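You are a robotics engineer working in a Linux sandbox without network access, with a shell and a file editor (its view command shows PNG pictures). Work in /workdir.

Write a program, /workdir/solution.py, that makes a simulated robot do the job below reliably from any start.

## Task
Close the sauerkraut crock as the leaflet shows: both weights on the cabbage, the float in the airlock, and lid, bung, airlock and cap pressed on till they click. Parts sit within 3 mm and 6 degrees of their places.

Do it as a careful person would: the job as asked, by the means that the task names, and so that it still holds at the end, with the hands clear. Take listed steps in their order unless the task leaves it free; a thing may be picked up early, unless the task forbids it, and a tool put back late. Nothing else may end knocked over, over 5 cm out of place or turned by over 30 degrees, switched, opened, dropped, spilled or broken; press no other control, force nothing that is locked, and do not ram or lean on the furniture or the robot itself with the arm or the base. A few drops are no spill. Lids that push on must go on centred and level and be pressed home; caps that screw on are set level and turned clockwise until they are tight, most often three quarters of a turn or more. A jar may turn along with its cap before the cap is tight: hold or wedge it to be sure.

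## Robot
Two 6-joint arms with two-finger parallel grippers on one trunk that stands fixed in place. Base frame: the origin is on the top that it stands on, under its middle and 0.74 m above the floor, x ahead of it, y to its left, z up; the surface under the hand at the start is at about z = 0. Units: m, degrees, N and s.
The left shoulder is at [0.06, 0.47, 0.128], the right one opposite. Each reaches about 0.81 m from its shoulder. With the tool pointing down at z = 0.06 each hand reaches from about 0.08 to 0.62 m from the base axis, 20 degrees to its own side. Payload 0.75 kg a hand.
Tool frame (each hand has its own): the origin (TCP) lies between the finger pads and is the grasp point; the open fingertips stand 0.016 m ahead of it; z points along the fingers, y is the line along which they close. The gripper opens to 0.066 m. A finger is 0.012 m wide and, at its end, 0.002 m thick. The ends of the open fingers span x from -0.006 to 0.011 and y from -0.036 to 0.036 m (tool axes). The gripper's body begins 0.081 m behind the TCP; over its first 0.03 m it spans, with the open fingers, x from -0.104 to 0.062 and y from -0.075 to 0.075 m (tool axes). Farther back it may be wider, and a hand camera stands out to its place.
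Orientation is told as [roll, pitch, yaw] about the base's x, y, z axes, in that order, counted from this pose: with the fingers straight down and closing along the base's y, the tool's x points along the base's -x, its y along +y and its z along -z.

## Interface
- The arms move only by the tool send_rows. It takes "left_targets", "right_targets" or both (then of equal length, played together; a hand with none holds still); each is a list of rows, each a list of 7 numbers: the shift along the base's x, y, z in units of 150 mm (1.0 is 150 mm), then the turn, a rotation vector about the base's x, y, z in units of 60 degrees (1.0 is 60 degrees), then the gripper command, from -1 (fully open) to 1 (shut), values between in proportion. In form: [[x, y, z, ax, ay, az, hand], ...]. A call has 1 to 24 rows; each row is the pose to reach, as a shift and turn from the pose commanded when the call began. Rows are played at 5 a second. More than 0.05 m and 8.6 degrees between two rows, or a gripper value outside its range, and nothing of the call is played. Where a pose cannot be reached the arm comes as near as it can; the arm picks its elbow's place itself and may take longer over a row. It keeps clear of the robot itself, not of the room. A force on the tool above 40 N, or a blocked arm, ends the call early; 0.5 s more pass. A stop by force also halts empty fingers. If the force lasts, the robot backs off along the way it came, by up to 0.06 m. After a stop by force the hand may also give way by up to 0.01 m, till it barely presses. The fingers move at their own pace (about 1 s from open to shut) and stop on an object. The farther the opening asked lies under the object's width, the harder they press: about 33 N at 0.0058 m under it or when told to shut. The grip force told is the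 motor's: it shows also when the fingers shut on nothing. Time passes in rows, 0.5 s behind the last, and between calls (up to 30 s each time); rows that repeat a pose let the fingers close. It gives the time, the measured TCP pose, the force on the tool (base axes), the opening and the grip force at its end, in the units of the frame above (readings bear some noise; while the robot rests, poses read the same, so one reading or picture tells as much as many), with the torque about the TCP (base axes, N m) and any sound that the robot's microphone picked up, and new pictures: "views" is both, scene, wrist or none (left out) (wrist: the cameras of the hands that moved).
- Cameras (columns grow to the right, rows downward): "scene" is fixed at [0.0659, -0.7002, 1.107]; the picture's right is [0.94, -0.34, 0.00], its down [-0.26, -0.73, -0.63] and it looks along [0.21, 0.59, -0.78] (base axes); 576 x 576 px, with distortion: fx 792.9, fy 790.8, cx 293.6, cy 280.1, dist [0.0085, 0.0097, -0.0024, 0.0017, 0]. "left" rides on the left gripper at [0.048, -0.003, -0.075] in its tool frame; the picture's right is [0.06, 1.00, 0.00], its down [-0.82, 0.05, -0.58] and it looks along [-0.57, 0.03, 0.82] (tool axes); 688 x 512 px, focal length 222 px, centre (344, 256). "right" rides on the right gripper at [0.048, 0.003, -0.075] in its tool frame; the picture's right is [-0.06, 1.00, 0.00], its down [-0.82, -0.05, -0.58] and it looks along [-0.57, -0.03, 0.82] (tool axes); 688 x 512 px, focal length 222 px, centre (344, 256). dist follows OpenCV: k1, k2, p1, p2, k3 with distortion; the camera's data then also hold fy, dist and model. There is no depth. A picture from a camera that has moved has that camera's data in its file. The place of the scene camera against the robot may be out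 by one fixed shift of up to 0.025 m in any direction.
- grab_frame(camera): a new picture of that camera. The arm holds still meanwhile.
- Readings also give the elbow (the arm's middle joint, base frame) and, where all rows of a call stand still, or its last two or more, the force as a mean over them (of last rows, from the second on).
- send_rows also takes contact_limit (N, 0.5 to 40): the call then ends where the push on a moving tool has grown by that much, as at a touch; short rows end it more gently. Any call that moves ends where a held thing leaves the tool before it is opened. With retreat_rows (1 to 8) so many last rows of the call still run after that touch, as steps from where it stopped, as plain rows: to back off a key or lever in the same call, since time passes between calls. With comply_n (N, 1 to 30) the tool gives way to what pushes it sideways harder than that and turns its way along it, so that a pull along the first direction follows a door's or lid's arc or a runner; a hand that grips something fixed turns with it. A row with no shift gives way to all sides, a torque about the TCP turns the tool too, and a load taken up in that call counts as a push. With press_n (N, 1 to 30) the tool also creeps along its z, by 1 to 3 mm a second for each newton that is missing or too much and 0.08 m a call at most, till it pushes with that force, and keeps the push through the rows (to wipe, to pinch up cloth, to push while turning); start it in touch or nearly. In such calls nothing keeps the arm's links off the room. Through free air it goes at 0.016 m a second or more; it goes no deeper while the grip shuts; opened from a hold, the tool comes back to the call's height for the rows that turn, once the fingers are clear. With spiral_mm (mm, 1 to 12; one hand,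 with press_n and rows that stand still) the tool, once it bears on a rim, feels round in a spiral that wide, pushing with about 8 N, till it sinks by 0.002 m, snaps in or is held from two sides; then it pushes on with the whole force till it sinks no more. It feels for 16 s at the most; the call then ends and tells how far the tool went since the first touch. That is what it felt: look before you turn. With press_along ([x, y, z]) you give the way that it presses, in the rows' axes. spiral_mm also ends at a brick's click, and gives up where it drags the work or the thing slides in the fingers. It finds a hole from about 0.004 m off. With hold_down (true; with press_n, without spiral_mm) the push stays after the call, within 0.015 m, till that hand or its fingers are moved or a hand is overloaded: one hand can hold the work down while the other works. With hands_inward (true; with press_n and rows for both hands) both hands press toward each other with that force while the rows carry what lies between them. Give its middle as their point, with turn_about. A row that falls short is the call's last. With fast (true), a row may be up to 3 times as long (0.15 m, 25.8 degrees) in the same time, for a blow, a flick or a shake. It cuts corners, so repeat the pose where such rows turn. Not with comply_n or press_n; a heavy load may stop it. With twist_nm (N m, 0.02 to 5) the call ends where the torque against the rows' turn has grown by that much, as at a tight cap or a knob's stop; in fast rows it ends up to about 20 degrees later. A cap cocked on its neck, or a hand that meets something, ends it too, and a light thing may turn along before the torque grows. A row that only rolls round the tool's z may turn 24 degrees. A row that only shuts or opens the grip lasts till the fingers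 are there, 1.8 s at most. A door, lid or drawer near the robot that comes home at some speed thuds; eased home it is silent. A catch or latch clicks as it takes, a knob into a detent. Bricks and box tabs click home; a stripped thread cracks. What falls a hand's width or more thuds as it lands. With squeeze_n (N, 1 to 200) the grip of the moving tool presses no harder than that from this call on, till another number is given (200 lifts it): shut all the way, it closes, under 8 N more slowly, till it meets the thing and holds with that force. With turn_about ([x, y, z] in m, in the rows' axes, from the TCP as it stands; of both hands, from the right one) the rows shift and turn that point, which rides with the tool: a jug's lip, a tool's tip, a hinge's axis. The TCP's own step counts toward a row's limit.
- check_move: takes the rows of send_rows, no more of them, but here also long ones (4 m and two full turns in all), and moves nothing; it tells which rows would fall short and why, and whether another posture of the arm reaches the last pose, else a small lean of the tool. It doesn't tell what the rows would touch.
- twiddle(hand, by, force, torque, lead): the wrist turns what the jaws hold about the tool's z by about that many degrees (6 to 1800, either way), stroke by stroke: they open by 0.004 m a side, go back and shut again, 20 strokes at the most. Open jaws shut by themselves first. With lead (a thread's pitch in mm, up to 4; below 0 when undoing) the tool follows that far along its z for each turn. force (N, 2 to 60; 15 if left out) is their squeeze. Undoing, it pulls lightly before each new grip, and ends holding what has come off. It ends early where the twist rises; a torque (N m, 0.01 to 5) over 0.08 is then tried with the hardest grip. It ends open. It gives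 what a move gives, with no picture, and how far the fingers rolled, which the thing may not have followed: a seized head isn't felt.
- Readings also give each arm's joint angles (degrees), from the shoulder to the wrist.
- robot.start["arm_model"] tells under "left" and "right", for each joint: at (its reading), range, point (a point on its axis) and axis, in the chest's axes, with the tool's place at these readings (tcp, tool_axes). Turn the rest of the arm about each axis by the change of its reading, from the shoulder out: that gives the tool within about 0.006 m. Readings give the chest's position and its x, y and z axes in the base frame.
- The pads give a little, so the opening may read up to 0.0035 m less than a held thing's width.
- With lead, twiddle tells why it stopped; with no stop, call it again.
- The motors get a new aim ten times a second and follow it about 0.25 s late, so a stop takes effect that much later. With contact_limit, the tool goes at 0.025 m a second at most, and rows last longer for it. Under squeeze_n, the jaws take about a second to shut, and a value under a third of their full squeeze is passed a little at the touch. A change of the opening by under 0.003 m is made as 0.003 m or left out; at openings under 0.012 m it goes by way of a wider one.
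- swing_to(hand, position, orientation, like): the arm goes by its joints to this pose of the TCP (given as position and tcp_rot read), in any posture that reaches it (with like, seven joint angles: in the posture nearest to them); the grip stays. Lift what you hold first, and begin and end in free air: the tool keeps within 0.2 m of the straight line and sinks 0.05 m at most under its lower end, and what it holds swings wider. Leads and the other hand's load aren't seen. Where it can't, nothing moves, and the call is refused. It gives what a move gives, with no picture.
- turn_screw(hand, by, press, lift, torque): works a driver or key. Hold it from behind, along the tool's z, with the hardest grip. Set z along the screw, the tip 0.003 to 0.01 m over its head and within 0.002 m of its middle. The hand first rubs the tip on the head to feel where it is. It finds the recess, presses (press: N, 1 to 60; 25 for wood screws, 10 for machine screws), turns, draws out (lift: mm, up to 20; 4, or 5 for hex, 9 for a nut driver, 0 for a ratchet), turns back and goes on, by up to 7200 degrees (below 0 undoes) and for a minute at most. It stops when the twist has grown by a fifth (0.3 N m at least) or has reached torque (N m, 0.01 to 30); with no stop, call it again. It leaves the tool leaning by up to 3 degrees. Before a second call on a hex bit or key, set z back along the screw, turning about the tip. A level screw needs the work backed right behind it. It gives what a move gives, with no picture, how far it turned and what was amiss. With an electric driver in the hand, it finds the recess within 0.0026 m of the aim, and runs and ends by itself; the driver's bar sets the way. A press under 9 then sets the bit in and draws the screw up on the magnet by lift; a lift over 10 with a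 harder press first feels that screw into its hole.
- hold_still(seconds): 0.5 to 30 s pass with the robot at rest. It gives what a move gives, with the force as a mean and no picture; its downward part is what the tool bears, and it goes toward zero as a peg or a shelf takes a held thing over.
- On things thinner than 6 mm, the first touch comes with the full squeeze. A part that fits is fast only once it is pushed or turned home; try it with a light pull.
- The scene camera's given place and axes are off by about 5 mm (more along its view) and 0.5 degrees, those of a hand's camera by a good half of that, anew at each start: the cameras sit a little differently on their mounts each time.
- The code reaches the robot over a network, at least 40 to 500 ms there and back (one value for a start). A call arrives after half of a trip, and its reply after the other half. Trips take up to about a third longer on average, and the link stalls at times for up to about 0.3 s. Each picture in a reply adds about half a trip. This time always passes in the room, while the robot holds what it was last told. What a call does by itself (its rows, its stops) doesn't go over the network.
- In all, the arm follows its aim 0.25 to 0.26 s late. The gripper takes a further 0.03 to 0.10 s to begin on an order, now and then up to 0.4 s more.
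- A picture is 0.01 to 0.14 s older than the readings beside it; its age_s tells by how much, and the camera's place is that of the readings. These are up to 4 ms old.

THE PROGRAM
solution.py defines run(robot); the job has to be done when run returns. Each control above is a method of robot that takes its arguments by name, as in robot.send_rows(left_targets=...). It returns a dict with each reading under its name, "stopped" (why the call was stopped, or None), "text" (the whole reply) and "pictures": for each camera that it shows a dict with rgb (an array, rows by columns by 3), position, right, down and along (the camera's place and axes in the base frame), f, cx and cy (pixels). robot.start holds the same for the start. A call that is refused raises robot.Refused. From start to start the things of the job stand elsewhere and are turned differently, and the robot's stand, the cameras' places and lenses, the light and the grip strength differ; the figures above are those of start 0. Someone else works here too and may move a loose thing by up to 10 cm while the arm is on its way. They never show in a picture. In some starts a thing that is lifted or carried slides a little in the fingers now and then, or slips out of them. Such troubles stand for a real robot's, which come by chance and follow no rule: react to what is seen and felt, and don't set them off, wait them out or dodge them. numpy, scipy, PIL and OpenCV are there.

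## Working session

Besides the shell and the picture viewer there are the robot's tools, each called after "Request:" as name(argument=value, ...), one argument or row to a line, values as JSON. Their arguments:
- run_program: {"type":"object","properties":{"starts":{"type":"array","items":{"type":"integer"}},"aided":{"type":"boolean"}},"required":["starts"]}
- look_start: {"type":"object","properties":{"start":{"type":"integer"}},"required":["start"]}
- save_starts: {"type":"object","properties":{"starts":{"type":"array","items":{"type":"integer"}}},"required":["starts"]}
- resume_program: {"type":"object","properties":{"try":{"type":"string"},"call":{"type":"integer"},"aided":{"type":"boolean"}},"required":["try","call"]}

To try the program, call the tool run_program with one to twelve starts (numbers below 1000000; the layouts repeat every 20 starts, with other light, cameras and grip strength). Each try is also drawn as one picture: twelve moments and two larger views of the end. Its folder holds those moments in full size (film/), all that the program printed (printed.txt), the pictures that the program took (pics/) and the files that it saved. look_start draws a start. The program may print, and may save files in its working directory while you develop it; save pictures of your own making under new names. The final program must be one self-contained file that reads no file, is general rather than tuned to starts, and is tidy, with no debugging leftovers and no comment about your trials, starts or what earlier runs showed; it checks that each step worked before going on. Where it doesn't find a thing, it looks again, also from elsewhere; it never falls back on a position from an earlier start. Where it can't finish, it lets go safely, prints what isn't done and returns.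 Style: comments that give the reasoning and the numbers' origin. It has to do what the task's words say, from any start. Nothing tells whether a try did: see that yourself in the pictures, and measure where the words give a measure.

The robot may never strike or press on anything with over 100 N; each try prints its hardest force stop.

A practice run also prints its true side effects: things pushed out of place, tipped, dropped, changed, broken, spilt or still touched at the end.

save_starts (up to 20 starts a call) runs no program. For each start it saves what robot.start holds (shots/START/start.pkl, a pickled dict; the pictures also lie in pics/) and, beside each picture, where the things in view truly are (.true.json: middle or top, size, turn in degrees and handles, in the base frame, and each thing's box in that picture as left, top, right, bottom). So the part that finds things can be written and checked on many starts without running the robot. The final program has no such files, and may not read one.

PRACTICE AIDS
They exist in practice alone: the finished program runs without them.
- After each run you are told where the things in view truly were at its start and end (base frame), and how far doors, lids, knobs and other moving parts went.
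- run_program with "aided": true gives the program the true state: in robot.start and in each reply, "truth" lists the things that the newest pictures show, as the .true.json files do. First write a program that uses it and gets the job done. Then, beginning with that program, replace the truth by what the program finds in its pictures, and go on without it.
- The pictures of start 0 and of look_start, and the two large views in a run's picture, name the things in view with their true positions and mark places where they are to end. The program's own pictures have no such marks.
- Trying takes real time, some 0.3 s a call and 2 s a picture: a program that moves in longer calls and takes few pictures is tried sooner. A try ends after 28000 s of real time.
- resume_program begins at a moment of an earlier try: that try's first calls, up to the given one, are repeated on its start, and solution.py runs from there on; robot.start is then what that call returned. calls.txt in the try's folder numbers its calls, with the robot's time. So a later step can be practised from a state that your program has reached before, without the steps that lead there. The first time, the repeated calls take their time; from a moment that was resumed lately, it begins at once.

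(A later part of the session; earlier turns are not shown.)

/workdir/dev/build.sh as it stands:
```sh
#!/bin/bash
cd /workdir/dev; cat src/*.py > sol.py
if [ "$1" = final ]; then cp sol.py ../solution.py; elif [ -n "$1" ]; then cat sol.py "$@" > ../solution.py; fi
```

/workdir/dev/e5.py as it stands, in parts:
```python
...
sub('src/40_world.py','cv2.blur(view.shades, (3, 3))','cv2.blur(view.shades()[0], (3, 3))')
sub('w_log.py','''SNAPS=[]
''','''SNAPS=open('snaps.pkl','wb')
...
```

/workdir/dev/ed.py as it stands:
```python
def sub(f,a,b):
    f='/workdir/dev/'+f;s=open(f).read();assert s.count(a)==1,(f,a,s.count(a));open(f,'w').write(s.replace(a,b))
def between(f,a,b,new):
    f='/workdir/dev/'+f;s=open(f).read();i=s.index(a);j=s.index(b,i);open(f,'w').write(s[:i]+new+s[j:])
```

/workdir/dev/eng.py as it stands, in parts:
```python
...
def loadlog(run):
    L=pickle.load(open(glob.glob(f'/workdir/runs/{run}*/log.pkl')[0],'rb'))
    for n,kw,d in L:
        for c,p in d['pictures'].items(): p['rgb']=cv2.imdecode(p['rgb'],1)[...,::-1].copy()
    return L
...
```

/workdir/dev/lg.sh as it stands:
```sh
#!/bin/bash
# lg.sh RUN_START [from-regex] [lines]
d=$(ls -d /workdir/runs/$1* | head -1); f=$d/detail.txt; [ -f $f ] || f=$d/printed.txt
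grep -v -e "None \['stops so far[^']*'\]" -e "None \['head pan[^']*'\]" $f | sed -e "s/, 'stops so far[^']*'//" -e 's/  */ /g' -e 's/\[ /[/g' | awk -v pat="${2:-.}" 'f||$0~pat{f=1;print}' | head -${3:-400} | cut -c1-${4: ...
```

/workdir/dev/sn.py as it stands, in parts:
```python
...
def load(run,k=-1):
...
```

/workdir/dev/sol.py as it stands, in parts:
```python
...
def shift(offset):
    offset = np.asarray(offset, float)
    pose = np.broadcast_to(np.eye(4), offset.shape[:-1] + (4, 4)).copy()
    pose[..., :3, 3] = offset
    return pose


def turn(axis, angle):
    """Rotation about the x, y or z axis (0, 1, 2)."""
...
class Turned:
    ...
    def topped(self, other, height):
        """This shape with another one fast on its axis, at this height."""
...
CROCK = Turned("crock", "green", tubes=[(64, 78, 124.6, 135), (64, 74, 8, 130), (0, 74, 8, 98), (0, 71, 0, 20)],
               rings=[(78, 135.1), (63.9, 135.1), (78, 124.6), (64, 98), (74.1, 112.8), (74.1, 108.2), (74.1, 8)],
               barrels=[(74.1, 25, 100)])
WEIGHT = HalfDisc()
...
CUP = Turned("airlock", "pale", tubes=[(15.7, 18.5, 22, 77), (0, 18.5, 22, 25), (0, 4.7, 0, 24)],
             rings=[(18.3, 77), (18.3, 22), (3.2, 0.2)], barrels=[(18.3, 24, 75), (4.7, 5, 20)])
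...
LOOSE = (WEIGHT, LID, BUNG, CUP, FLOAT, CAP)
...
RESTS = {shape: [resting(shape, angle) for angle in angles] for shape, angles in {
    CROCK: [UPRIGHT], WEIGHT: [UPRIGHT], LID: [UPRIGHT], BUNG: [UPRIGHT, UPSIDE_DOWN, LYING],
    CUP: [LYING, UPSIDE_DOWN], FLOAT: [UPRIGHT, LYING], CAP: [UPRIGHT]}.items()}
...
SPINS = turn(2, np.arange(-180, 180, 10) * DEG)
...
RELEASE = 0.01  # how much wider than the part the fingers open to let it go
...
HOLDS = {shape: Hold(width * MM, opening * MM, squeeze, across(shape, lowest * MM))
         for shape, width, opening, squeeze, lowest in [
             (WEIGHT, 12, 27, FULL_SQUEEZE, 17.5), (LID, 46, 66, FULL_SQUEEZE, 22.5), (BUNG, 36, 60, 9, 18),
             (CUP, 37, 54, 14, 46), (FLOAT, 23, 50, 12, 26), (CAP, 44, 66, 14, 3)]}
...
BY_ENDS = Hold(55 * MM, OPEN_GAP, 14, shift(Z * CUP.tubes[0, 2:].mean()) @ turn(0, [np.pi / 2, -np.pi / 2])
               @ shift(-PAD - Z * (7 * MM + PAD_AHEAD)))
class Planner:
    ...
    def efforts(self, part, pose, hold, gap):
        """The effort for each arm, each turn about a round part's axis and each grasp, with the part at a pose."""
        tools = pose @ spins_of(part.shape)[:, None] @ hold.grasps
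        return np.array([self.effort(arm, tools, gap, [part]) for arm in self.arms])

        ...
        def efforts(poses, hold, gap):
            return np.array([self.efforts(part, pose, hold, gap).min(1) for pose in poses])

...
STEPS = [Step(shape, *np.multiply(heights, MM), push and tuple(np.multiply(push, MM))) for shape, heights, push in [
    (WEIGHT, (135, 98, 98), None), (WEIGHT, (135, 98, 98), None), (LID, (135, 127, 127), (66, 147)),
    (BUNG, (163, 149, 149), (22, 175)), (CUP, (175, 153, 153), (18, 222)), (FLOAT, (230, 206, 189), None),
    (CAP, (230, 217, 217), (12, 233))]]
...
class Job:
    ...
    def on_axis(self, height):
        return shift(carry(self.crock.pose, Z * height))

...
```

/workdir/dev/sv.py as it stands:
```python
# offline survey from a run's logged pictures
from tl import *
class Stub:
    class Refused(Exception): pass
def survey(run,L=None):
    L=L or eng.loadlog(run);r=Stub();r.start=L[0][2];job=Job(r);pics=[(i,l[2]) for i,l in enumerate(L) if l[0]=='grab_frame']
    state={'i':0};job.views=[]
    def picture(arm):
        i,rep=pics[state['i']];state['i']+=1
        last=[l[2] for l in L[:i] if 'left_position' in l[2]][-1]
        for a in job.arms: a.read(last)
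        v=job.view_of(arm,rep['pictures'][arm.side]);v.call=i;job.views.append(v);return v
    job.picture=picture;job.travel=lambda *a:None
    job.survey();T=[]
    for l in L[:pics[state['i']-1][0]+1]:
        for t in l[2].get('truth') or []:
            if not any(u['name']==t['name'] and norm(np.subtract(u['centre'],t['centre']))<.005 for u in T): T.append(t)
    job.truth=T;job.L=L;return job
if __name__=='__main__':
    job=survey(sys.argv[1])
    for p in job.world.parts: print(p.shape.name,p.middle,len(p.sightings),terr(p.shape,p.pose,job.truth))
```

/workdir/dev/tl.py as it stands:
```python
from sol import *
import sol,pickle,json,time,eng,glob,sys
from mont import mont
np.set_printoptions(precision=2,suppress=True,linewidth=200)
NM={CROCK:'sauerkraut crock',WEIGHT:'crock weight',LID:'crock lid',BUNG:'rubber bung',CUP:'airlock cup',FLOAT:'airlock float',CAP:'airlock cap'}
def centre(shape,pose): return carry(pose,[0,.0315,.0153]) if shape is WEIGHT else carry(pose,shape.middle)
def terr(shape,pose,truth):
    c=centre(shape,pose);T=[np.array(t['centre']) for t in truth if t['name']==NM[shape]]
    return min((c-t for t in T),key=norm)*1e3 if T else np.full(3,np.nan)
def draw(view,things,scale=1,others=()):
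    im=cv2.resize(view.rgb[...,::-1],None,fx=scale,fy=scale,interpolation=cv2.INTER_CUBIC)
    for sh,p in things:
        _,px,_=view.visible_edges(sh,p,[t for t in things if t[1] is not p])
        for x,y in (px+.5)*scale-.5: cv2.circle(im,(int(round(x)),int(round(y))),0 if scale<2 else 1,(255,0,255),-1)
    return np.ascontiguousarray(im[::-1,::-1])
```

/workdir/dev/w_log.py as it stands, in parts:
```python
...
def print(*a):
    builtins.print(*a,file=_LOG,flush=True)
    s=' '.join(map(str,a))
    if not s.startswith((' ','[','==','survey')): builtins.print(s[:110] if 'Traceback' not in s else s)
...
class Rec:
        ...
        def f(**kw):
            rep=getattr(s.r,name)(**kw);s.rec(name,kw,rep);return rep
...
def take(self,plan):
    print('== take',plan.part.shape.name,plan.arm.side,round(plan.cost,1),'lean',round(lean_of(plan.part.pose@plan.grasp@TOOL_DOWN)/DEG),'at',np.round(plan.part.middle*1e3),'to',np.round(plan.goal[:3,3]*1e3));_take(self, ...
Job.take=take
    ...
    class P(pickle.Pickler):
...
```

```bash
cd /workdir/dev; cat > t8.py <<'E'
from sn import *
job=load('S08');w=job.world;w.walls=(-.6,.74);w.room[:]=1;P=job.planner;w.solve=lambda:None;crock=job.crock
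parts={s:[p for p in w.parts if p.shape is s][0] for s in LOOSE};w.parts=[]
# best taking cost per arm and grasp, over a few good places
take={}
for s,p in parts.items():
    c=[]
    for arm,sg in zip(job.arms,(1,-1)):
        c.append(np.min([P.efforts(p,shift([x,sg*y,0])@turn(2,a)@RESTS[s][0],HOLDS[s],HOLDS[s].opening)[job.arms.index(arm)].min(0) for x,y in((.3,.15),(.45,.2),(.25,.3)) for a in (np.arange(0,6.2,.52) if s in(CUP,WEIGHT) else[0])],0))
    take[s]=np.array(c)
for x in(.56,.52,.48,.44,.36,.28,.2,.14,.1):
    row=f'{x:.2f} '
    for y in(.45,.35,.25,.15,.05,0,-.1,-.2,-.3):
        crock.shape=CROCK;crock.pose=shift([x,y,0]);w.parts=[crock];res=[]
        for st in STEPS[1:]:
            s=st.shape;h=HOLDS[s];f=lambda g:(P.efforts(parts[s],g,h,h.width+RELEASE).min(1)+take[s]).min()
            if s is WEIGHT: c=np.array([f(job.on_axis(st.release)@sp) for sp in SPINS[::2]]);c=np.maximum(c,np.roll(c,9)).min()
            else: c=f(job.on_axis(st.release))
            res.append((c,s.name))
            if st.push: crock.shape=crock.shape.topped(s,st.seat)
        c,n=max(res);row+=f' {c:4.0f}{n[0]}' if np.isfinite(c) else ' '+''.join(n[0] for c,n in res if not np.isfinite(c)).upper().rjust(5)
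    print(row,flush=True)
E
python3 t8.py
```

```text
0.56     4c    4c    4c    5c    6c    8c    6c    5c    4c
0.52     4c    4c    4c    4c    5c    7c    5c    4c    4c
0.48     4c    4c    4c    4c    5c    6c    5c    4c    4c
0.44     3c    3c    4c    4c    4c    5c    4c    4c    4c
0.36     3c    3c    3c    4c    4c    4c    4c    4c    4c
0.28     3c    3c    3c    3c    4c    4c    4c    4c    4c
0.20     3c    3c    3c    3c    3c    4c    4c    4c    4c
0.14     4a    3a    3c    3c    3c    4c    4c    4c    4c
0.10      A    3a    3c    3c    3c    3c    4c    4c    5c
```

```bash
cd /workdir/dev; python3 - <<'E'
from ed import *
sub('w_log.py',"plan.arm.side,round(plan.cost,1)","plan.arm.side,'ENDS'*(plan.hold is BY_ENDS),round(plan.cost,1)")
E
./build.sh w_log.py; python3 sv.py 024_start248 | tail -9
```

```text
crock [0.38 0.29 0.07] 12 [-3.7   1.85 -0.52]
lid [ 0.27 -0.23  0.02] 12 [-0.41  1.03  1.45]
weight [0.42 0.05 0.01] 10 [-1.81  3.05 -0.85]
weight [0.4  0.48 0.01] 4 [-4.25  2.26 -0.91]
cap [ 0.48 -0.25  0.01] 9 [-0.13  2.11 -0.77]
bung [0.31 0.11 0.01] 12 [-2.17  1.64  0.15]
float [0.18 0.33 0.02] 5 [-4.35  0.84 -0.17]
airlock [ 0.65 -0.09  0.02] 7 [-0.33  3.74 -1.08]
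```

Request:
run_program(
  starts=[328,331,330,332,333,334,335,336,338,339,351,348],
  aided=true,
)

```text
start 328: the program ran to its end; ended at 913 s after 390 calls; force stops 0; side effects: none; picture: runs/026_start328/film.png
truly, at the start (base frame, m): sauerkraut crock middle [0.384, 0.288, 0.068], turned 9.0 degrees; crock weight middle [0.404, 0.476, 0.016], turned -137.0 degrees; crock weight middle [0.422, 0.037, 0.016], turned 179.0 degrees; airlock float middle [0.186, 0.329, 0.018], turned 172.0 degrees; crock lid middle [0.271, -0.227, 0.018], turned 114.0 degrees; rubber bung middle [0.31, 0.11, 0.013], turned 156.0 degrees; airlock cup middle [0.649, -0.094, 0.019], turned -128.0 degrees; airlock cap middle [0.482, -0.25, 0.008], turned -82.0 degrees; leaflet middle [0.661, 0.323, 0.133], turned -92.0 degrees
truly, at the end (base frame, m): sauerkraut crock middle [0.383, 0.288, 0.068], turned 9.0 degrees; crock lid middle [0.383, 0.288, 0.145], turned 44.0 degrees; rubber bung middle [0.383, 0.288, 0.162], turned -173.0 degrees; airlock cup middle [0.383, 0.288, 0.192], turned 151.0 degrees; airlock cap middle [0.383, 0.288, 0.226], turned 41.0 degrees; leaflet middle [0.661, 0.323, 0.133], turned -92.0 degrees; canning jar middle [0.7, -0.52, 0.083], turned -77.0 degrees
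Setback: the weight isn't where it was
aside airlock
Setback: the float isn't where it was
aside cap
The crock is closed.
END MB 241 cpu 62 t 913.0 calls 391

start 331: the program ran to its end; ended at 668 s after 371 calls; force stops 0; side effects: none; picture: runs/026_start331/film.png
truly, at the start (base frame, m): sauerkraut crock middle [0.31, -0.018, 0.068], turned -110.0 degrees; crock weight middle [0.267, 0.32, 0.016], turned -46.0 degrees; crock weight middle [0.397, 0.183, 0.016], turned 85.0 degrees; airlock float middle [0.546, 0.096, 0.018], turned 75.0 degrees; crock lid middle [0.286, -0.238, 0.018], turned -178.0 degrees; rubber bung middle [0.402, 0.483, 0.013], turned 152.0 degrees; airlock cup middle [0.681, -0.159, 0.019], turned 68.0 degrees; airlock cap middle [0.424, -0.185, 0.008], turned 15.0 degrees; leaflet middle [0.684, 0.322, 0.133], turned -89.0 degrees
truly, at the end (base frame, m): sauerkraut crock middle [0.31, -0.018, 0.068], turned -110.0 degrees; airlock float middle [0.309, -0.018, 0.207], turned 52.0 degrees; crock lid middle [0.31, -0.018, 0.145], turned -167.0 degrees; rubber bung middle [0.31, -0.018, 0.162], turned 82.0 degrees; airlock cup middle [0.31, -0.018, 0.192], turned 165.0 degrees; airlock cap middle [0.31, -0.018, 0.226], turned 17.0 degrees; leaflet middle [0.684, 0.322, 0.133], turned -89.0 degrees; canning jar middle [0.7, -0.52, 0.083], turned -77.0 degrees
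Setback: the left arm was stopped: stopped in row 9 (left hand): the held thing left the tool; the commanded p
aside airlock
The crock is closed.
END MB 195 cpu 54 t 667.4 calls 372

start 330: the program ran to its end; ended at 540 s after 313 calls; force stops 0; side effects: none; picture: runs/026_start330/film.png
truly, at the start (base frame, m): sauerkraut crock middle [0.266, 0.075, 0.068], turned 145.0 degrees; crock weight middle [0.175, 0.305, 0.016], turned -144.0 degrees; crock weight middle [0.398, 0.267, 0.016], turned 142.0 degrees; airlock float middle [0.459, 0.384, 0.018], turned -153.0 degrees; crock lid middle [0.223, -0.205, 0.018], turned -164.0 degrees; rubber bung middle [0.395, 0.412, 0.013], turned 153.0 degrees; airlock cup middle [0.504, 0.038, 0.019], turned 60.0 degrees; airlock cap middle [0.474, -0.21, 0.008], turned 110.0 degrees; leaflet middle [0.615, 0.376, 0.133], turned -91.0 degrees; mason jar middle [0.65, -0.29, 0.063], turned -99.0 degrees
truly, at the end (base frame, m): sauerkraut crock middle [0.266, 0.075, 0.068], turned 145.0 degrees; airlock float middle [0.266, 0.073, 0.207], turned 151.0 degrees; crock lid middle [0.266, 0.075, 0.145], turned -155.0 degrees; rubber bung middle [0.266, 0.075, 0.162], turned 104.0 degrees; airlock cup middle [0.266, 0.075, 0.192], turned -104.0 degrees; airlock cap middle [0.266, 0.075, 0.226], turned 150.0 degrees; leaflet middle [0.615, 0.376, 0.133], turned -91.0 degrees; canning jar middle [0.65, -0.52, 0.083], turned -77.0 degrees; mason jar middle [0.662, -0.4, 0.063], turned -88.0 degrees; mason jar middle [0.65, -0.29, 0.063], turned -99.0 degrees
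The crock is closed.
END MB 198 cpu 41 t 540.0 calls 314

start 332: the program ran to its end; ended at 560 s after 321 calls; force stops 0; side effects: none; picture: runs/026_start332/film.png
truly, at the start (base frame, m): sauerkraut crock middle [0.292, -0.023, 0.068], turned -146.0 degrees; crock weight middle [0.33, 0.489, 0.016], turned 134.0 degrees; crock weight middle [0.334, 0.156, 0.016], turned 1.0 degrees; airlock float middle [0.277, 0.24, 0.018], turned 54.0 degrees; crock lid middle [0.359, -0.287, 0.018], turned -162.0 degrees; rubber bung middle [0.168, 0.226, 0.013], turned -88.0 degrees; airlock cup middle [0.604, -0.077, 0.019], turned 32.0 degrees; airlock cap middle [0.54, -0.238, 0.008], turned -66.0 degrees; leaflet middle [0.602, 0.244, 0.133], turned -100.0 degrees; mason jar middle [0.65, -0.29, 0.063], turned -99.0 degrees
truly, at the end (base frame, m): sauerkraut crock middle [0.292, -0.023, 0.068], turned -146.0 degrees; airlock float middle [0.292, -0.021, 0.207], turned -119.0 degrees; crock lid middle [0.292, -0.023, 0.145], turned -141.0 degrees; rubber bung middle [0.292, -0.023, 0.162], turned -87.0 degrees; airlock cup middle [0.292, -0.023, 0.192], turned -98.0 degrees; airlock cap middle [0.292, -0.023, 0.226], turned -38.0 degrees; canning jar middle [0.65, -0.52, 0.083], turned -77.0 degrees; leaflet middle [0.602, 0.244, 0.133], turned -100.0 degrees; mason jar middle [0.662, -0.4, 0.063], turned -88.0 degrees; mason jar middle [0.65, -0.29, 0.063], turned -99.0 degrees
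The crock is closed.
END MB 198 cpu 42 t 560.1 calls 322

start 333: the program ran to its end; ended at 347 s after 188 calls; force stops 0; side effects: none; picture: runs/026_start333/film.png
truly, at the start (base frame, m): sauerkraut crock middle [0.22, -0.06, 0.068], turned -90.0 degrees; crock weight middle [0.081, 0.132, 0.016], turned -70.0 degrees; crock weight middle [0.258, 0.114, 0.016], turned -30.0 degrees; airlock float middle [0.065, 0.306, 0.018], turned -50.0 degrees; crock lid middle [0.298, -0.463, 0.018], turned -44.0 degrees; rubber bung middle [0.211, 0.254, 0.013], turned 100.0 degrees; airlock cup middle [0.096, -0.118, 0.019], turned 83.0 degrees; airlock cap middle [0.372, -0.035, 0.008], turned -136.0 degrees; mason jar middle [0.55, -0.39, 0.063], turned -99.0 degrees; leaflet middle [0.531, 0.193, 0.133], turned -88.0 degrees; mason jar middle [0.562, -0.5, 0.063], turned -88.0 degrees
truly, at the end (base frame, m): sauerkraut crock middle [0.22, -0.06, 0.068], turned -90.0 degrees; crock weight middle [0.237, -0.033, 0.114], turned -30.0 degrees; airlock float middle [0.065, 0.306, 0.018], turned -50.0 degrees; crock lid middle [0.22, -0.06, 0.145], turned 16.0 degrees; rubber bung middle [0.211, 0.254, 0.013], turned 100.0 degrees; airlock cup middle [0.096, -0.118, 0.019], turned 83.0 degrees; airlock cap middle [0.372, -0.035, 0.008], turned -136.0 degrees; mason jar middle [0.55, -0.39, 0.063], turned -99.0 degrees; mason jar middle [0.562, -0.5, 0.063], turned -88.0 degrees; canning jar middle [0.55, -0.62, 0.083], turned -77.0 degrees; leaflet middle [0.531, 0.193, 0.133], turned -88.0 degrees
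Setback: the left arm was stopped: stopped in row 9 (left hand): the arm was blocked (upper arm on something o
Setback: the left arm was stopped: stopped in row 4 (left hand): the arm was blocked (upper arm on something o
Setback: the left arm was stopped: stopped in row 4 (left hand): the arm was blocked (upper arm on something o
Setback: the left arm was stopped: stopped in row 4 (left hand): the arm was blocked (upper arm on something o
Setback: the left arm was stopped: stopped in row 4 (left hand): the arm was blocked (upper arm on something o
Setback: the left arm was stopped: stopped in row 4 (left hand): the arm was blocked (upper arm on something o
Setback: the left arm was stopped: stopped in row 4 (left hand): the arm was blocked (upper arm on something o
Not done: bung, airlock, float, cap.
END MB 198 cpu 31 t 346.8 calls 189

start 334: the program ran to its end; ended at 595 s after 323 calls; force stops 0; side effects: none; picture: runs/026_start334/film.png
truly, at the start (base frame, m): sauerkraut crock middle [0.182, -0.097, 0.068], turned -19.0 degrees; crock weight middle [0.366, -0.053, 0.016], turned 20.0 degrees; crock weight middle [0.396, 0.081, 0.016], turned -100.0 degrees; airlock float middle [0.092, 0.229, 0.018], turned 139.0 degrees; crock lid middle [0.293, -0.337, 0.018], turned 53.0 degrees; rubber bung middle [0.243, 0.126, 0.013], turned 48.0 degrees; airlock cup middle [0.517, -0.256, 0.019], turned -90.0 degrees; airlock cap middle [0.513, -0.126, 0.008], turned -64.0 degrees; mason jar middle [0.6, -0.39, 0.063], turned -99.0 degrees; leaflet middle [0.57, 0.139, 0.133], turned -89.0 degrees; mason jar middle [0.612, -0.5, 0.063], turned -88.0 degrees
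truly, at the end (base frame, m): sauerkraut crock middle [0.182, -0.097, 0.068], turned -19.0 degrees; crock weight middle [0.151, -0.085, 0.114], turned 70.0 degrees; crock weight middle [0.211, -0.108, 0.114], turned -110.0 degrees; crock lid middle [0.182, -0.097, 0.145], turned 99.0 degrees; rubber bung middle [0.182, -0.097, 0.162], turned 61.0 degrees; airlock cup middle [0.182, -0.097, 0.192], turned -105.0 degrees; airlock cap middle [0.182, -0.097, 0.226], turned -23.0 degrees; mason jar middle [0.6, -0.39, 0.063], turned -99.0 degrees; mason jar middle [0.612, -0.5, 0.063], turned -88.0 degrees; canning jar middle [0.6, -0.62, 0.083], turned -77.0 degrees; leaflet middle [0.57, 0.139, 0.133], turned -89.0 degrees
Setback: the weight isn't where it was
The crock is closed.
END MB 197 cpu 46 t 594.9 calls 324

start 335: the program ran to its end; ended at 624 s after 361 calls; force stops 0; side effects: none; picture: runs/026_start335/film.png
truly, at the start (base frame, m): sauerkraut crock middle [0.32, 0.044, 0.068], turned -84.0 degrees; crock weight middle [0.321, 0.39, 0.016], turned -3.0 degrees; crock weight middle [0.372, 0.215, 0.016], turned -60.0 degrees; airlock float middle [0.496, 0.128, 0.018], turned -54.0 degrees; crock lid middle [0.192, -0.219, 0.018], turned 115.0 degrees; airlock cup middle [0.182, 0.065, 0.019], turned -112.0 degrees; airlock cap middle [0.498, -0.186, 0.008], turned 134.0 degrees; leaflet middle [0.633, 0.208, 0.133], turned -88.0 degrees
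truly, at the end (base frame, m): sauerkraut crock middle [0.32, 0.044, 0.068], turned -84.0 degrees; airlock float middle [0.319, 0.045, 0.207], turned -76.0 degrees; crock lid middle [0.32, 0.044, 0.145], turned 115.0 degrees; rubber bung middle [0.32, 0.044, 0.162], turned -94.0 degrees; airlock cup middle [0.32, 0.044, 0.192], turned 141.0 degrees; airlock cap middle [0.32, 0.044, 0.226], turned 164.0 degrees; canning jar middle [0.65, -0.52, 0.083], turned -77.0 degrees; mason jar middle [0.662, -0.4, 0.063], turned -88.0 degrees; mason jar middle [0.65, -0.29, 0.063], turned -99.0 degrees; leaflet middle [0.633, 0.208, 0.133], turned -88.0 degrees
Setback: the weight isn't where it was
aside airlock
The crock is closed.
END MB 198 cpu 54 t 624.5 calls 362

start 336: the program ran to its end; ended at 665 s after 363 calls; force stops 0; side effects: none; picture: runs/026_start336/film.png
truly, at the start (base frame, m): sauerkraut crock middle [0.308, -0.076, 0.068], turned 48.0 degrees; crock weight middle [0.326, 0.115, 0.016], turned 81.0 degrees; crock weight middle [0.284, 0.344, 0.016], turned 135.0 degrees; airlock float middle [0.219, 0.12, 0.018], turned 76.0 degrees; crock lid middle [0.182, -0.307, 0.018], turned -76.0 degrees; rubber bung middle [0.489, 0.121, 0.013], turned -71.0 degrees; airlock cup middle [0.586, -0.195, 0.019], turned -137.0 degrees; airlock cap middle [0.421, -0.282, 0.008], turned -17.0 degrees
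truly, at the end (base frame, m): sauerkraut crock middle [0.308, -0.076, 0.068], turned 48.0 degrees; crock lid middle [0.308, -0.076, 0.145], turned -14.0 degrees; rubber bung middle [0.308, -0.076, 0.162], turned -101.0 degrees; airlock cup middle [0.308, -0.076, 0.192], turned -110.0 degrees; airlock cap middle [0.308, -0.076, 0.226], turned 3.0 degrees
Setback: the weight isn't where it was
Setback: the right arm was stopped: stopped in row 8 (right hand): the held thing left the tool; the commanded
aside airlock
The crock is closed.
END MB 200 cpu 57 t 665.2 calls 364

start 338: the program ran to its end; ended at 890 s after 480 calls; force stops 0; side effects: none; picture: runs/026_start338/film.png
truly, at the start (base frame, m): sauerkraut crock middle [0.414, 0.117, 0.068], turned -14.0 degrees; crock weight middle [0.188, 0.153, 0.016], turned 126.0 degrees; crock weight middle [0.375, 0.315, 0.016], turned 37.0 degrees; airlock float middle [0.511, 0.379, 0.018], turned -77.0 degrees; crock lid middle [0.362, -0.13, 0.018], turned 159.0 degrees; rubber bung middle [0.398, 0.465, 0.013], turned -126.0 degrees; airlock cup middle [0.588, 0.031, 0.019], turned 69.0 degrees; airlock cap middle [0.555, -0.124, 0.008], turned 139.0 degrees; leaflet middle [0.68, 0.353, 0.133], turned -85.0 degrees
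truly, at the end (base frame, m): sauerkraut crock middle [0.414, 0.117, 0.068], turned -14.0 degrees; airlock float middle [0.414, 0.117, 0.207], turned -55.0 degrees; crock lid middle [0.414, 0.117, 0.145], turned -149.0 degrees; rubber bung middle [0.414, 0.117, 0.162], turned -166.0 degrees; airlock cup middle [0.414, 0.117, 0.192], turned -28.0 degrees; airlock cap middle [0.414, 0.117, 0.226], turned 100.0 degrees; leaflet middle [0.68, 0.353, 0.133], turned -85.0 degrees; canning jar middle [0.7, -0.47, 0.083], turned -77.0 degrees
Setback: the left arm was stopped: stopped in row 10 (left hand): the held thing left the tool; the commanded 
Setback: the left arm was stopped: stopped in row 9 (left hand): the held thing left the tool; the commanded p
aside airlock
Setback: the left arm was stopped: stopped in row 7 (left hand): the held thing left the tool; the commanded p
Setback: the left arm was stopped: stopped in row 1 (left hand): the held thing left the tool; the commanded p
Setback: the float isn't where it was
The crock is closed.
END MB 247 cpu 68 t 889.5 calls 481

start 339: the program ran to its end; ended at 705 s after 352 calls; force stops 0; side effects: none; picture: runs/026_start339/film.png
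truly, at the start (base frame, m): sauerkraut crock middle [0.359, -0.086, 0.068], turned 178.0 degrees; crock weight middle [0.307, 0.186, 0.016], turned 15.0 degrees; crock weight middle [0.318, 0.377, 0.016], turned 97.0 degrees; airlock float middle [0.475, 0.044, 0.018], turned 157.0 degrees; crock lid middle [0.332, -0.366, 0.018], turned 175.0 degrees; rubber bung middle [0.512, 0.288, 0.013], turned 81.0 degrees; airlock cup middle [0.613, -0.219, 0.019], turned 136.0 degrees; airlock cap middle [0.546, -0.35, 0.008], turned -137.0 degrees; leaflet middle [0.684, 0.18, 0.133], turned -91.0 degrees; mason jar middle [0.7, -0.39, 0.063], turned -99.0 degrees
truly, at the end (base frame, m): sauerkraut crock middle [0.359, -0.085, 0.068], turned 178.0 degrees; airlock float middle [0.358, -0.085, 0.207], turned -160.0 degrees; crock lid middle [0.359, -0.085, 0.145], turned -145.0 degrees; rubber bung middle [0.359, -0.085, 0.162], turned 151.0 degrees; airlock cup middle [0.359, -0.085, 0.192], turned -102.0 degrees; airlock cap middle [0.359, -0.085, 0.226], turned -118.0 degrees
aside airlock
The crock is closed.
END MB 198 cpu 49 t 704.9 calls 353

start 351: the program ran to its end; ended at 580 s after 349 calls; force stops 0; side effects: none; picture: runs/026_start351/film.png
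truly, at the start (base frame, m): sauerkraut crock middle [0.31, -0.018, 0.068], turned -110.0 degrees; crock weight middle [0.267, 0.32, 0.016], turned -46.0 degrees; crock weight middle [0.397, 0.183, 0.016], turned 85.0 degrees; airlock float middle [0.546, 0.096, 0.018], turned 75.0 degrees; crock lid middle [0.286, -0.238, 0.018], turned -178.0 degrees; rubber bung middle [0.402, 0.484, 0.013], turned 152.0 degrees; airlock cup middle [0.681, -0.159, 0.019], turned 68.0 degrees; airlock cap middle [0.424, -0.185, 0.008], turned 15.0 degrees
truly, at the end (base frame, m): sauerkraut crock middle [0.31, -0.018, 0.068], turned -110.0 degrees; airlock float middle [0.308, -0.018, 0.207], turned 54.0 degrees; crock lid middle [0.31, -0.018, 0.145], turned -166.0 degrees; rubber bung middle [0.31, -0.018, 0.162], turned 83.0 degrees; airlock cup middle [0.31, -0.018, 0.192], turned 160.0 degrees; airlock cap middle [0.31, -0.018, 0.226], turned 17.0 degrees; leaflet middle [0.684, 0.322, 0.133], turned -89.0 degrees; canning jar middle [0.7, -0.52, 0.083], turned -77.0 degrees
aside airlock
The crock is closed.
END MB 197 cpu 51 t 579.9 calls 350

start 348: the program ran to its end; ended at 701 s after 398 calls; force stops 0; side effects: none; picture: runs/026_start348/film.png
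truly, at the start (base frame, m): sauerkraut crock middle [0.384, 0.288, 0.068], turned 9.0 degrees; crock weight middle [0.404, 0.476, 0.016], turned -137.0 degrees; crock weight middle [0.422, 0.037, 0.016], turned 179.0 degrees; airlock float middle [0.186, 0.329, 0.018], turned 172.0 degrees; crock lid middle [0.271, -0.227, 0.018], turned 114.0 degrees; rubber bung middle [0.31, 0.11, 0.013], turned 156.0 degrees; airlock cup middle [0.649, -0.094, 0.019], turned -128.0 degrees; airlock cap middle [0.482, -0.25, 0.008], turned -82.0 degrees; leaflet middle [0.661, 0.323, 0.133], turned -92.0 degrees
truly, at the end (base frame, m): sauerkraut crock middle [0.384, 0.288, 0.068], turned 9.0 degrees; crock lid middle [0.384, 0.288, 0.145], turned 43.0 degrees; rubber bung middle [0.384, 0.288, 0.162], turned -173.0 degrees; airlock cup middle [0.384, 0.288, 0.192], turned 146.0 degrees; airlock cap middle [0.384, 0.288, 0.226], turned 110.0 degrees; leaflet middle [0.661, 0.323, 0.133], turned -92.0 degrees; canning jar middle [0.7, -0.52, 0.083], turned -77.0 degrees
Setback: the left arm was stopped: stopped in row 7 (left hand): the held thing left the tool; the commanded p
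Setback: the weight isn't where it was
aside airlock
aside cap
The crock is closed.
END MB 198 cpu 59 t 700.9 calls 399
```

```bash
cd /workdir/dev; ./lg.sh 026_start333 "== take bung" 14 330; python3 - <<'E'
from sn import *
L=eng.loadlog('026_start333')
for i,(n,kw,d) in enumerate(L):
    if i>=150 and n=='send_rows' and 'left_targets' in kw and i<170: print(i,len(kw['left_targets']),d['left_position'],d['left_tcp_rot'],[v for k,v in d.items() if 'left' in k and 'joint' in k],d['left_elbow'],d['left_force'],(d['stopped'] or '')[:30])
print(L[0][2]['arm_model']['left'])
E
```

```text
== take bung left 2.3 lean 22 at [214. 255. 14.] to [222. -61. 149.]
 [154] send_rows: stopped in row 9 (left hand): the arm was blocked (upper arm on something outside); the commanded pose is now the measured one ['the left upper arm leant on something, up to 62 N', 'hardest press of base, trunk or arm so far: 61 N']
Setback: the left arm was stopped: stopped in row 9 (left hand): the arm was blocked (upper arm on something outside); the commanded pose is now the measured one
 [155] send_rows: None ['the left upper arm leant on something, up to 16 N', 'hardest press of base, trunk or arm so far: 61 N']
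 [156] send_rows: None ['the left upper arm leant on something, up to 23 N', 'hardest press of base, trunk or arm so far: 61 N']
 [157] send_rows: None ['the left upper arm leant on something, up to 23 N', 'hardest press of base, trunk or arm so far: 61 N']
== take bung left 2.3 lean 22 at [214. 255. 14.] to [222. -61. 149.]
 [158] send_rows: None ['hardest press of base, trunk or arm so far: 61 N']
 [159] send_rows: stopped in row 4 (left hand): the arm was blocked (upper arm on something outside); the commanded pose is now the measured one ['the left upper arm leant on something, up to 54 N', 'hardest press of base, trunk or arm so far: 61 N']
Setback: the left arm was stopped: stopped in row 4 (left hand): the arm was blocked (upper arm on something outside); the commanded pose is now the measured one
 [160] send_rows: None ['the left upper arm leant on something, up to 7 N', 'hardest press of base, trunk or arm so far: 61 N']
 [161] send_rows: None ['hardest press of base, trunk or arm so far: 61 N']
 glide miss [1.5 -1.4 9.2]mm [-0.8 -1.1 0.2]deg F[-1.8 2.6 -4.2]
 [162] send_rows: None ['hardest press of base, trunk or arm so far: 61 N']
152 5 [0.3122, 0.4507, 0.289] [-1.1, -0.1, -68.6] [[4.0, -18.4, 0.0, 97.4, 0.5, 101.9, -64.6], [110.0, -240.0]] [0.022, 0.4729, 0.4312] [2.8, 0.0, 2.4] 
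154 15 [0.2621, 0.306, 0.1936] [3.9, -13.9, -51.8] [[39.8, -27.8, 0.0, 124.4, -1.1, 69.1, -11.3], [160.0, -180.0]] [-0.0071, 0.526, 0.421] [-0.5, 0.3, -3.6] stopped in row 9 (left hand): 
155 3 [0.2621, 0.3059, 0.1939] [3.9, -13.9, -51.9] [[39.8, -27.8, 0.0, 124.3, -1.1, 69.1, -11.3], [160.0, -180.0]] [-0.0071, 0.526, 0.421] [-0.7, 1.0, -3.7] 
156 8 [0.2655, 0.3026, 0.2396] [4.2, -14.8, -52.2] [[39.9, -27.9, 0.0, 115.7, -1.0, 76.9, -11.8], [160.0, -180.0]] [-0.0071, 0.526, 0.421] [2.9, -1.8, -3.6] 
157 5 [0.2656, 0.3026, 0.2397] [4.2, -14.8, -52.2] [[39.9, -27.8, 0.0, 115.7, -1.0, 76.9, -11.8], [160.0, -180.0]] [-0.0071, 0.526, 0.421] [0.3, -0.3, -0.4] 
158 5 [0.2657, 0.3025, 0.2398] [4.2, -14.8, -52.2] [[39.9, -27.8, 0.0, 115.7, -1.0, 76.9, -11.8], [160.0, -180.0]] [-0.0071, 0.526, 0.421] [0.5, 0.3, -0.7] 
159 9 [0.2656, 0.3028, 0.224] [3.5, -14.9, -49.7] [[39.9, -27.8, 0.0, 118.7, -1.0, 74.0, -9.2], [160.0, -180.0]] [-0.0071, 0.526, 0.421] [-1.8, 1.2, -3.9] stopped in row 4 (left hand): 
160 3 [0.2657, 0.3027, 0.2243] [3.5, -14.9, -49.7] [[39.9, -27.8, 0.0, 118.6, -1.0, 74.0, -9.3], [160.0, -180.0]] [-0.0071, 0.526, 0.421] [-2.6, 0.7, -2.7] 
161 7 [0.2674, 0.301, 0.2734] [3.8, -16.2, -49.7] [[39.9, -27.6, 0.0, 109.3, -1.0, 81.8, -9.3], [160.0, -180.0]] [-0.006, 0.525, 0.4222] [-1.8, 2.6, -4.2] 
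162 5 [0.2674, 0.301, 0.2734] [3.8, -16.2, -49.7] [[39.9, -27.6, 0.0, 109.3, -1.0, 81.8, -9.3], [160.0, -180.0]] [-0.006, 0.525, 0.4222] [0.3, 0.1, 1.3] 
163 5 [0.2674, 0.301, 0.2734] [3.8, -16.2, -49.7] [[39.9, -27.6, 0.0, 109.3, -1.0, 81.8, -9.3], [160.0, -180.0]] [-0.006, 0.5249, 0.4211] [0.5, -0.5, 0.5] 
164 10 [0.2689, 0.3006, 0.2453] [3.5, -16.1, -47.1] [[40.2, -27.8, 0.0, 114.8, -1.6, 76.6, -6.3], [160.0, -180.0]] [-0.006, 0.5261, 0.4211] [4.8, 1.2, -1.8] stopped in row 4 (left hand): 
165 3 [0.2699, 0.3, 0.2474] [3.5, -16.4, -47.2] [[40.2, -27.7, 0.0, 114.5, -1.6, 76.6, -6.4], [160.0, -180.0]] [-0.006, 0.5261, 0.4211] [2.1, -1.3, 3.9] 
166 6 [0.27, 0.2995, 0.28] [3.7, -17.6, -47.2] [[40.2, -27.7, 0.0, 108.4, -1.6, 81.5, -6.4], [160.0, -180.0]] [-0.006, 0.5261, 0.4211] [-2.3, 2.1, -4.0] 
167 5 [0.27, 0.2995, 0.28] [3.7, -17.6, -47.2] [[40.2, -27.7, 0.0, 108.4, -1.6, 81.5, -6.4], [160.0, -180.0]] [-0.006, 0.5261, 0.4211] [0.5, -1.2, 1.1] 
168 5 [0.27, 0.2995, 0.28] [3.7, -17.6, -47.2] [[40.2, -27.7, 0.0, 108.4, -1.6, 81.5, -6.4], [160.0, -180.0]] [-0.006, 0.5261, 0.4211] [0.1, -0.7, 0.4] 
169 11 [0.2723, 0.2986, 0.2483] [2.9, -17.4, -44.0] [[40.2, -27.7, 0.0, 114.4, -1.8, 75.8, -3.2], [170.0, -170.0]] [-0.006, 0.5261, 0.4211] [0.7, -0.8, 0.3] stopped in row 4 (left hand): 
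{'at': [-0.02, -19.02, 0.0, 91.08, -0.1, 109.0, 0.18], 'range': [[-175.0, 175.0], [-104.0, 70.0], [0.0, 0.0], [2.0, 178.0], [-175.0, 175.0], [-105.0, 126.0], [-175.0, 175.0]], 'point': [[0.06, 0.47, -0.048], [0.06, 0.47, 0.0], [0.06, 0.47, 0.0], [0.0185, 0.47, 0.3031], [0.2088, 0.47, 0.3647], [0.3039, 0.4701, 0.3955], [0.302, 0.4702, 0.2907]], 'axis': [[0.0, 0.0, -1.0], [-0.0003, 1.0, 0.0], [0.0, 0.0, 0.0], [-0.0003, 1.0, 0.0], [-0.9514, -0.0003, -0.308], [-0.0008, 1.0, 0.0016], [0.0184, -0.0016, 0.9998]], 'slides': [False, False, False, False, False, False, False], 'tcp': [0.3003, 0.4704, 0.1958], 'tool_axes': [[-0.9998, -0.0047, 0.0176], [-0.0047, 1.0, 0.0017], [-0.0176, 0.0016, -0.9998]]}
```

View /workdir/runs/026_start333/film.png

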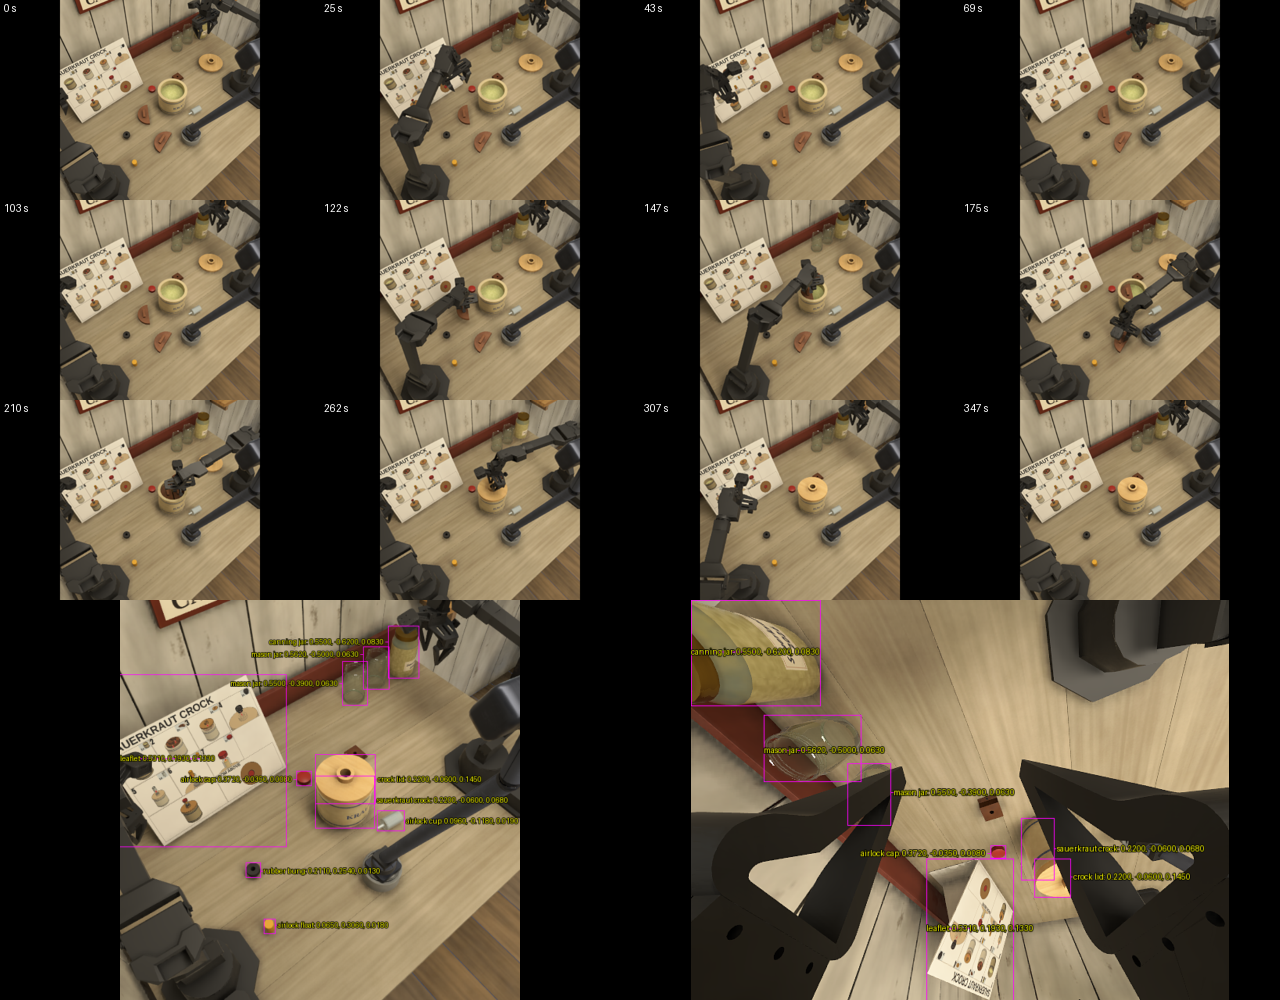

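```bash
cd /workdir; ls; ls dev; wc -l dev/src/*.py; ls runs/026_start333; ls runs/026_start333/pics | head -50; grep -l "leant on" runs/*/printed.txt runs/*/calls.txt runs/*/*.txt 2>/dev/null | sort -u
```

```text
dev
pics
runs
shots
solution.py
start0
tmp
a1.py
a2.py
a3.py
build.sh
c1.py
c2.py
c3.py
d1.py
d2.py
d3.py
d4.py
e1.py
e2.py
e3.py
e4.py
e5.py
e6.py
e7.py
e8.py
ed.py
eng.py
f1.py
f2.py
h1.py
h2.py
h3.py
hh.py
j1.py
j2.py
j3.py
j4.py
k1.py
k2.py
k3.py
k4.py
k5.py
k6.py
k7.py
k8.py
kin.py
kin0.py
lf.py
lg.sh
m1.py
m2.py
m3.py
m4.py
m5.py
m6.py
mont.py
ov.py
p1.py
plot.py
r1.py
r2.py
r3.py
replay.py
rp2.py
s1.py
s2.py
sn.py
sol.py
src
src_v1
src_v2
src_v3
src_v4
sv.py
t1.py
t2.py
t3.py
t4.py
t5.py
t6.py
t7.py
t8.py
tl.py
w_e3.py
w_e4.py
w_e5.py
w_e6.py
w_log.py
wend.py
wt.py
xlib.py
xlib2.py
z1.py
z2.py
  199 dev/src/10_geometry.py
  177 dev/src/20_shapes.py
  279 dev/src/30_vision.py
  284 dev/src/40_world.py
  179 dev/src/50_arm.py
  164 dev/src/60_plan.py
  519 dev/src/70_job.py
 1801 total
calls.txt
detail.txt
film
film.png
log.pkl
pics
printed.txt
snaps.pkl
solution.py
states.pkl
000_left.json
000_left.png
000_right.json
000_right.png
000_scene.json
000_scene.png
005_left.json
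005_left.png
009_left.json
009_left.png
013_left.json
013_left.png
016_left.json
016_left.png
020_left.json
020_left.png
023_left.json
023_left.png
026_right.json
026_right.png
030_right.json
030_right.png
034_right.json
034_right.png
037_right.json
037_right.png
041_right.json
041_right.png
044_right.json
044_right.png
048_left.json
048_left.png
051_left.json
051_left.png
061_left.json
061_left.png
064_left.json
064_left.png
066_left.json
066_left.png
073_left.json
073_left.png
088_left.json
088_left.png
095_right.json
095_right.png
097_right.json
097_right.png
106_right.json
106_right.png
runs/026_start333/detail.txt
```

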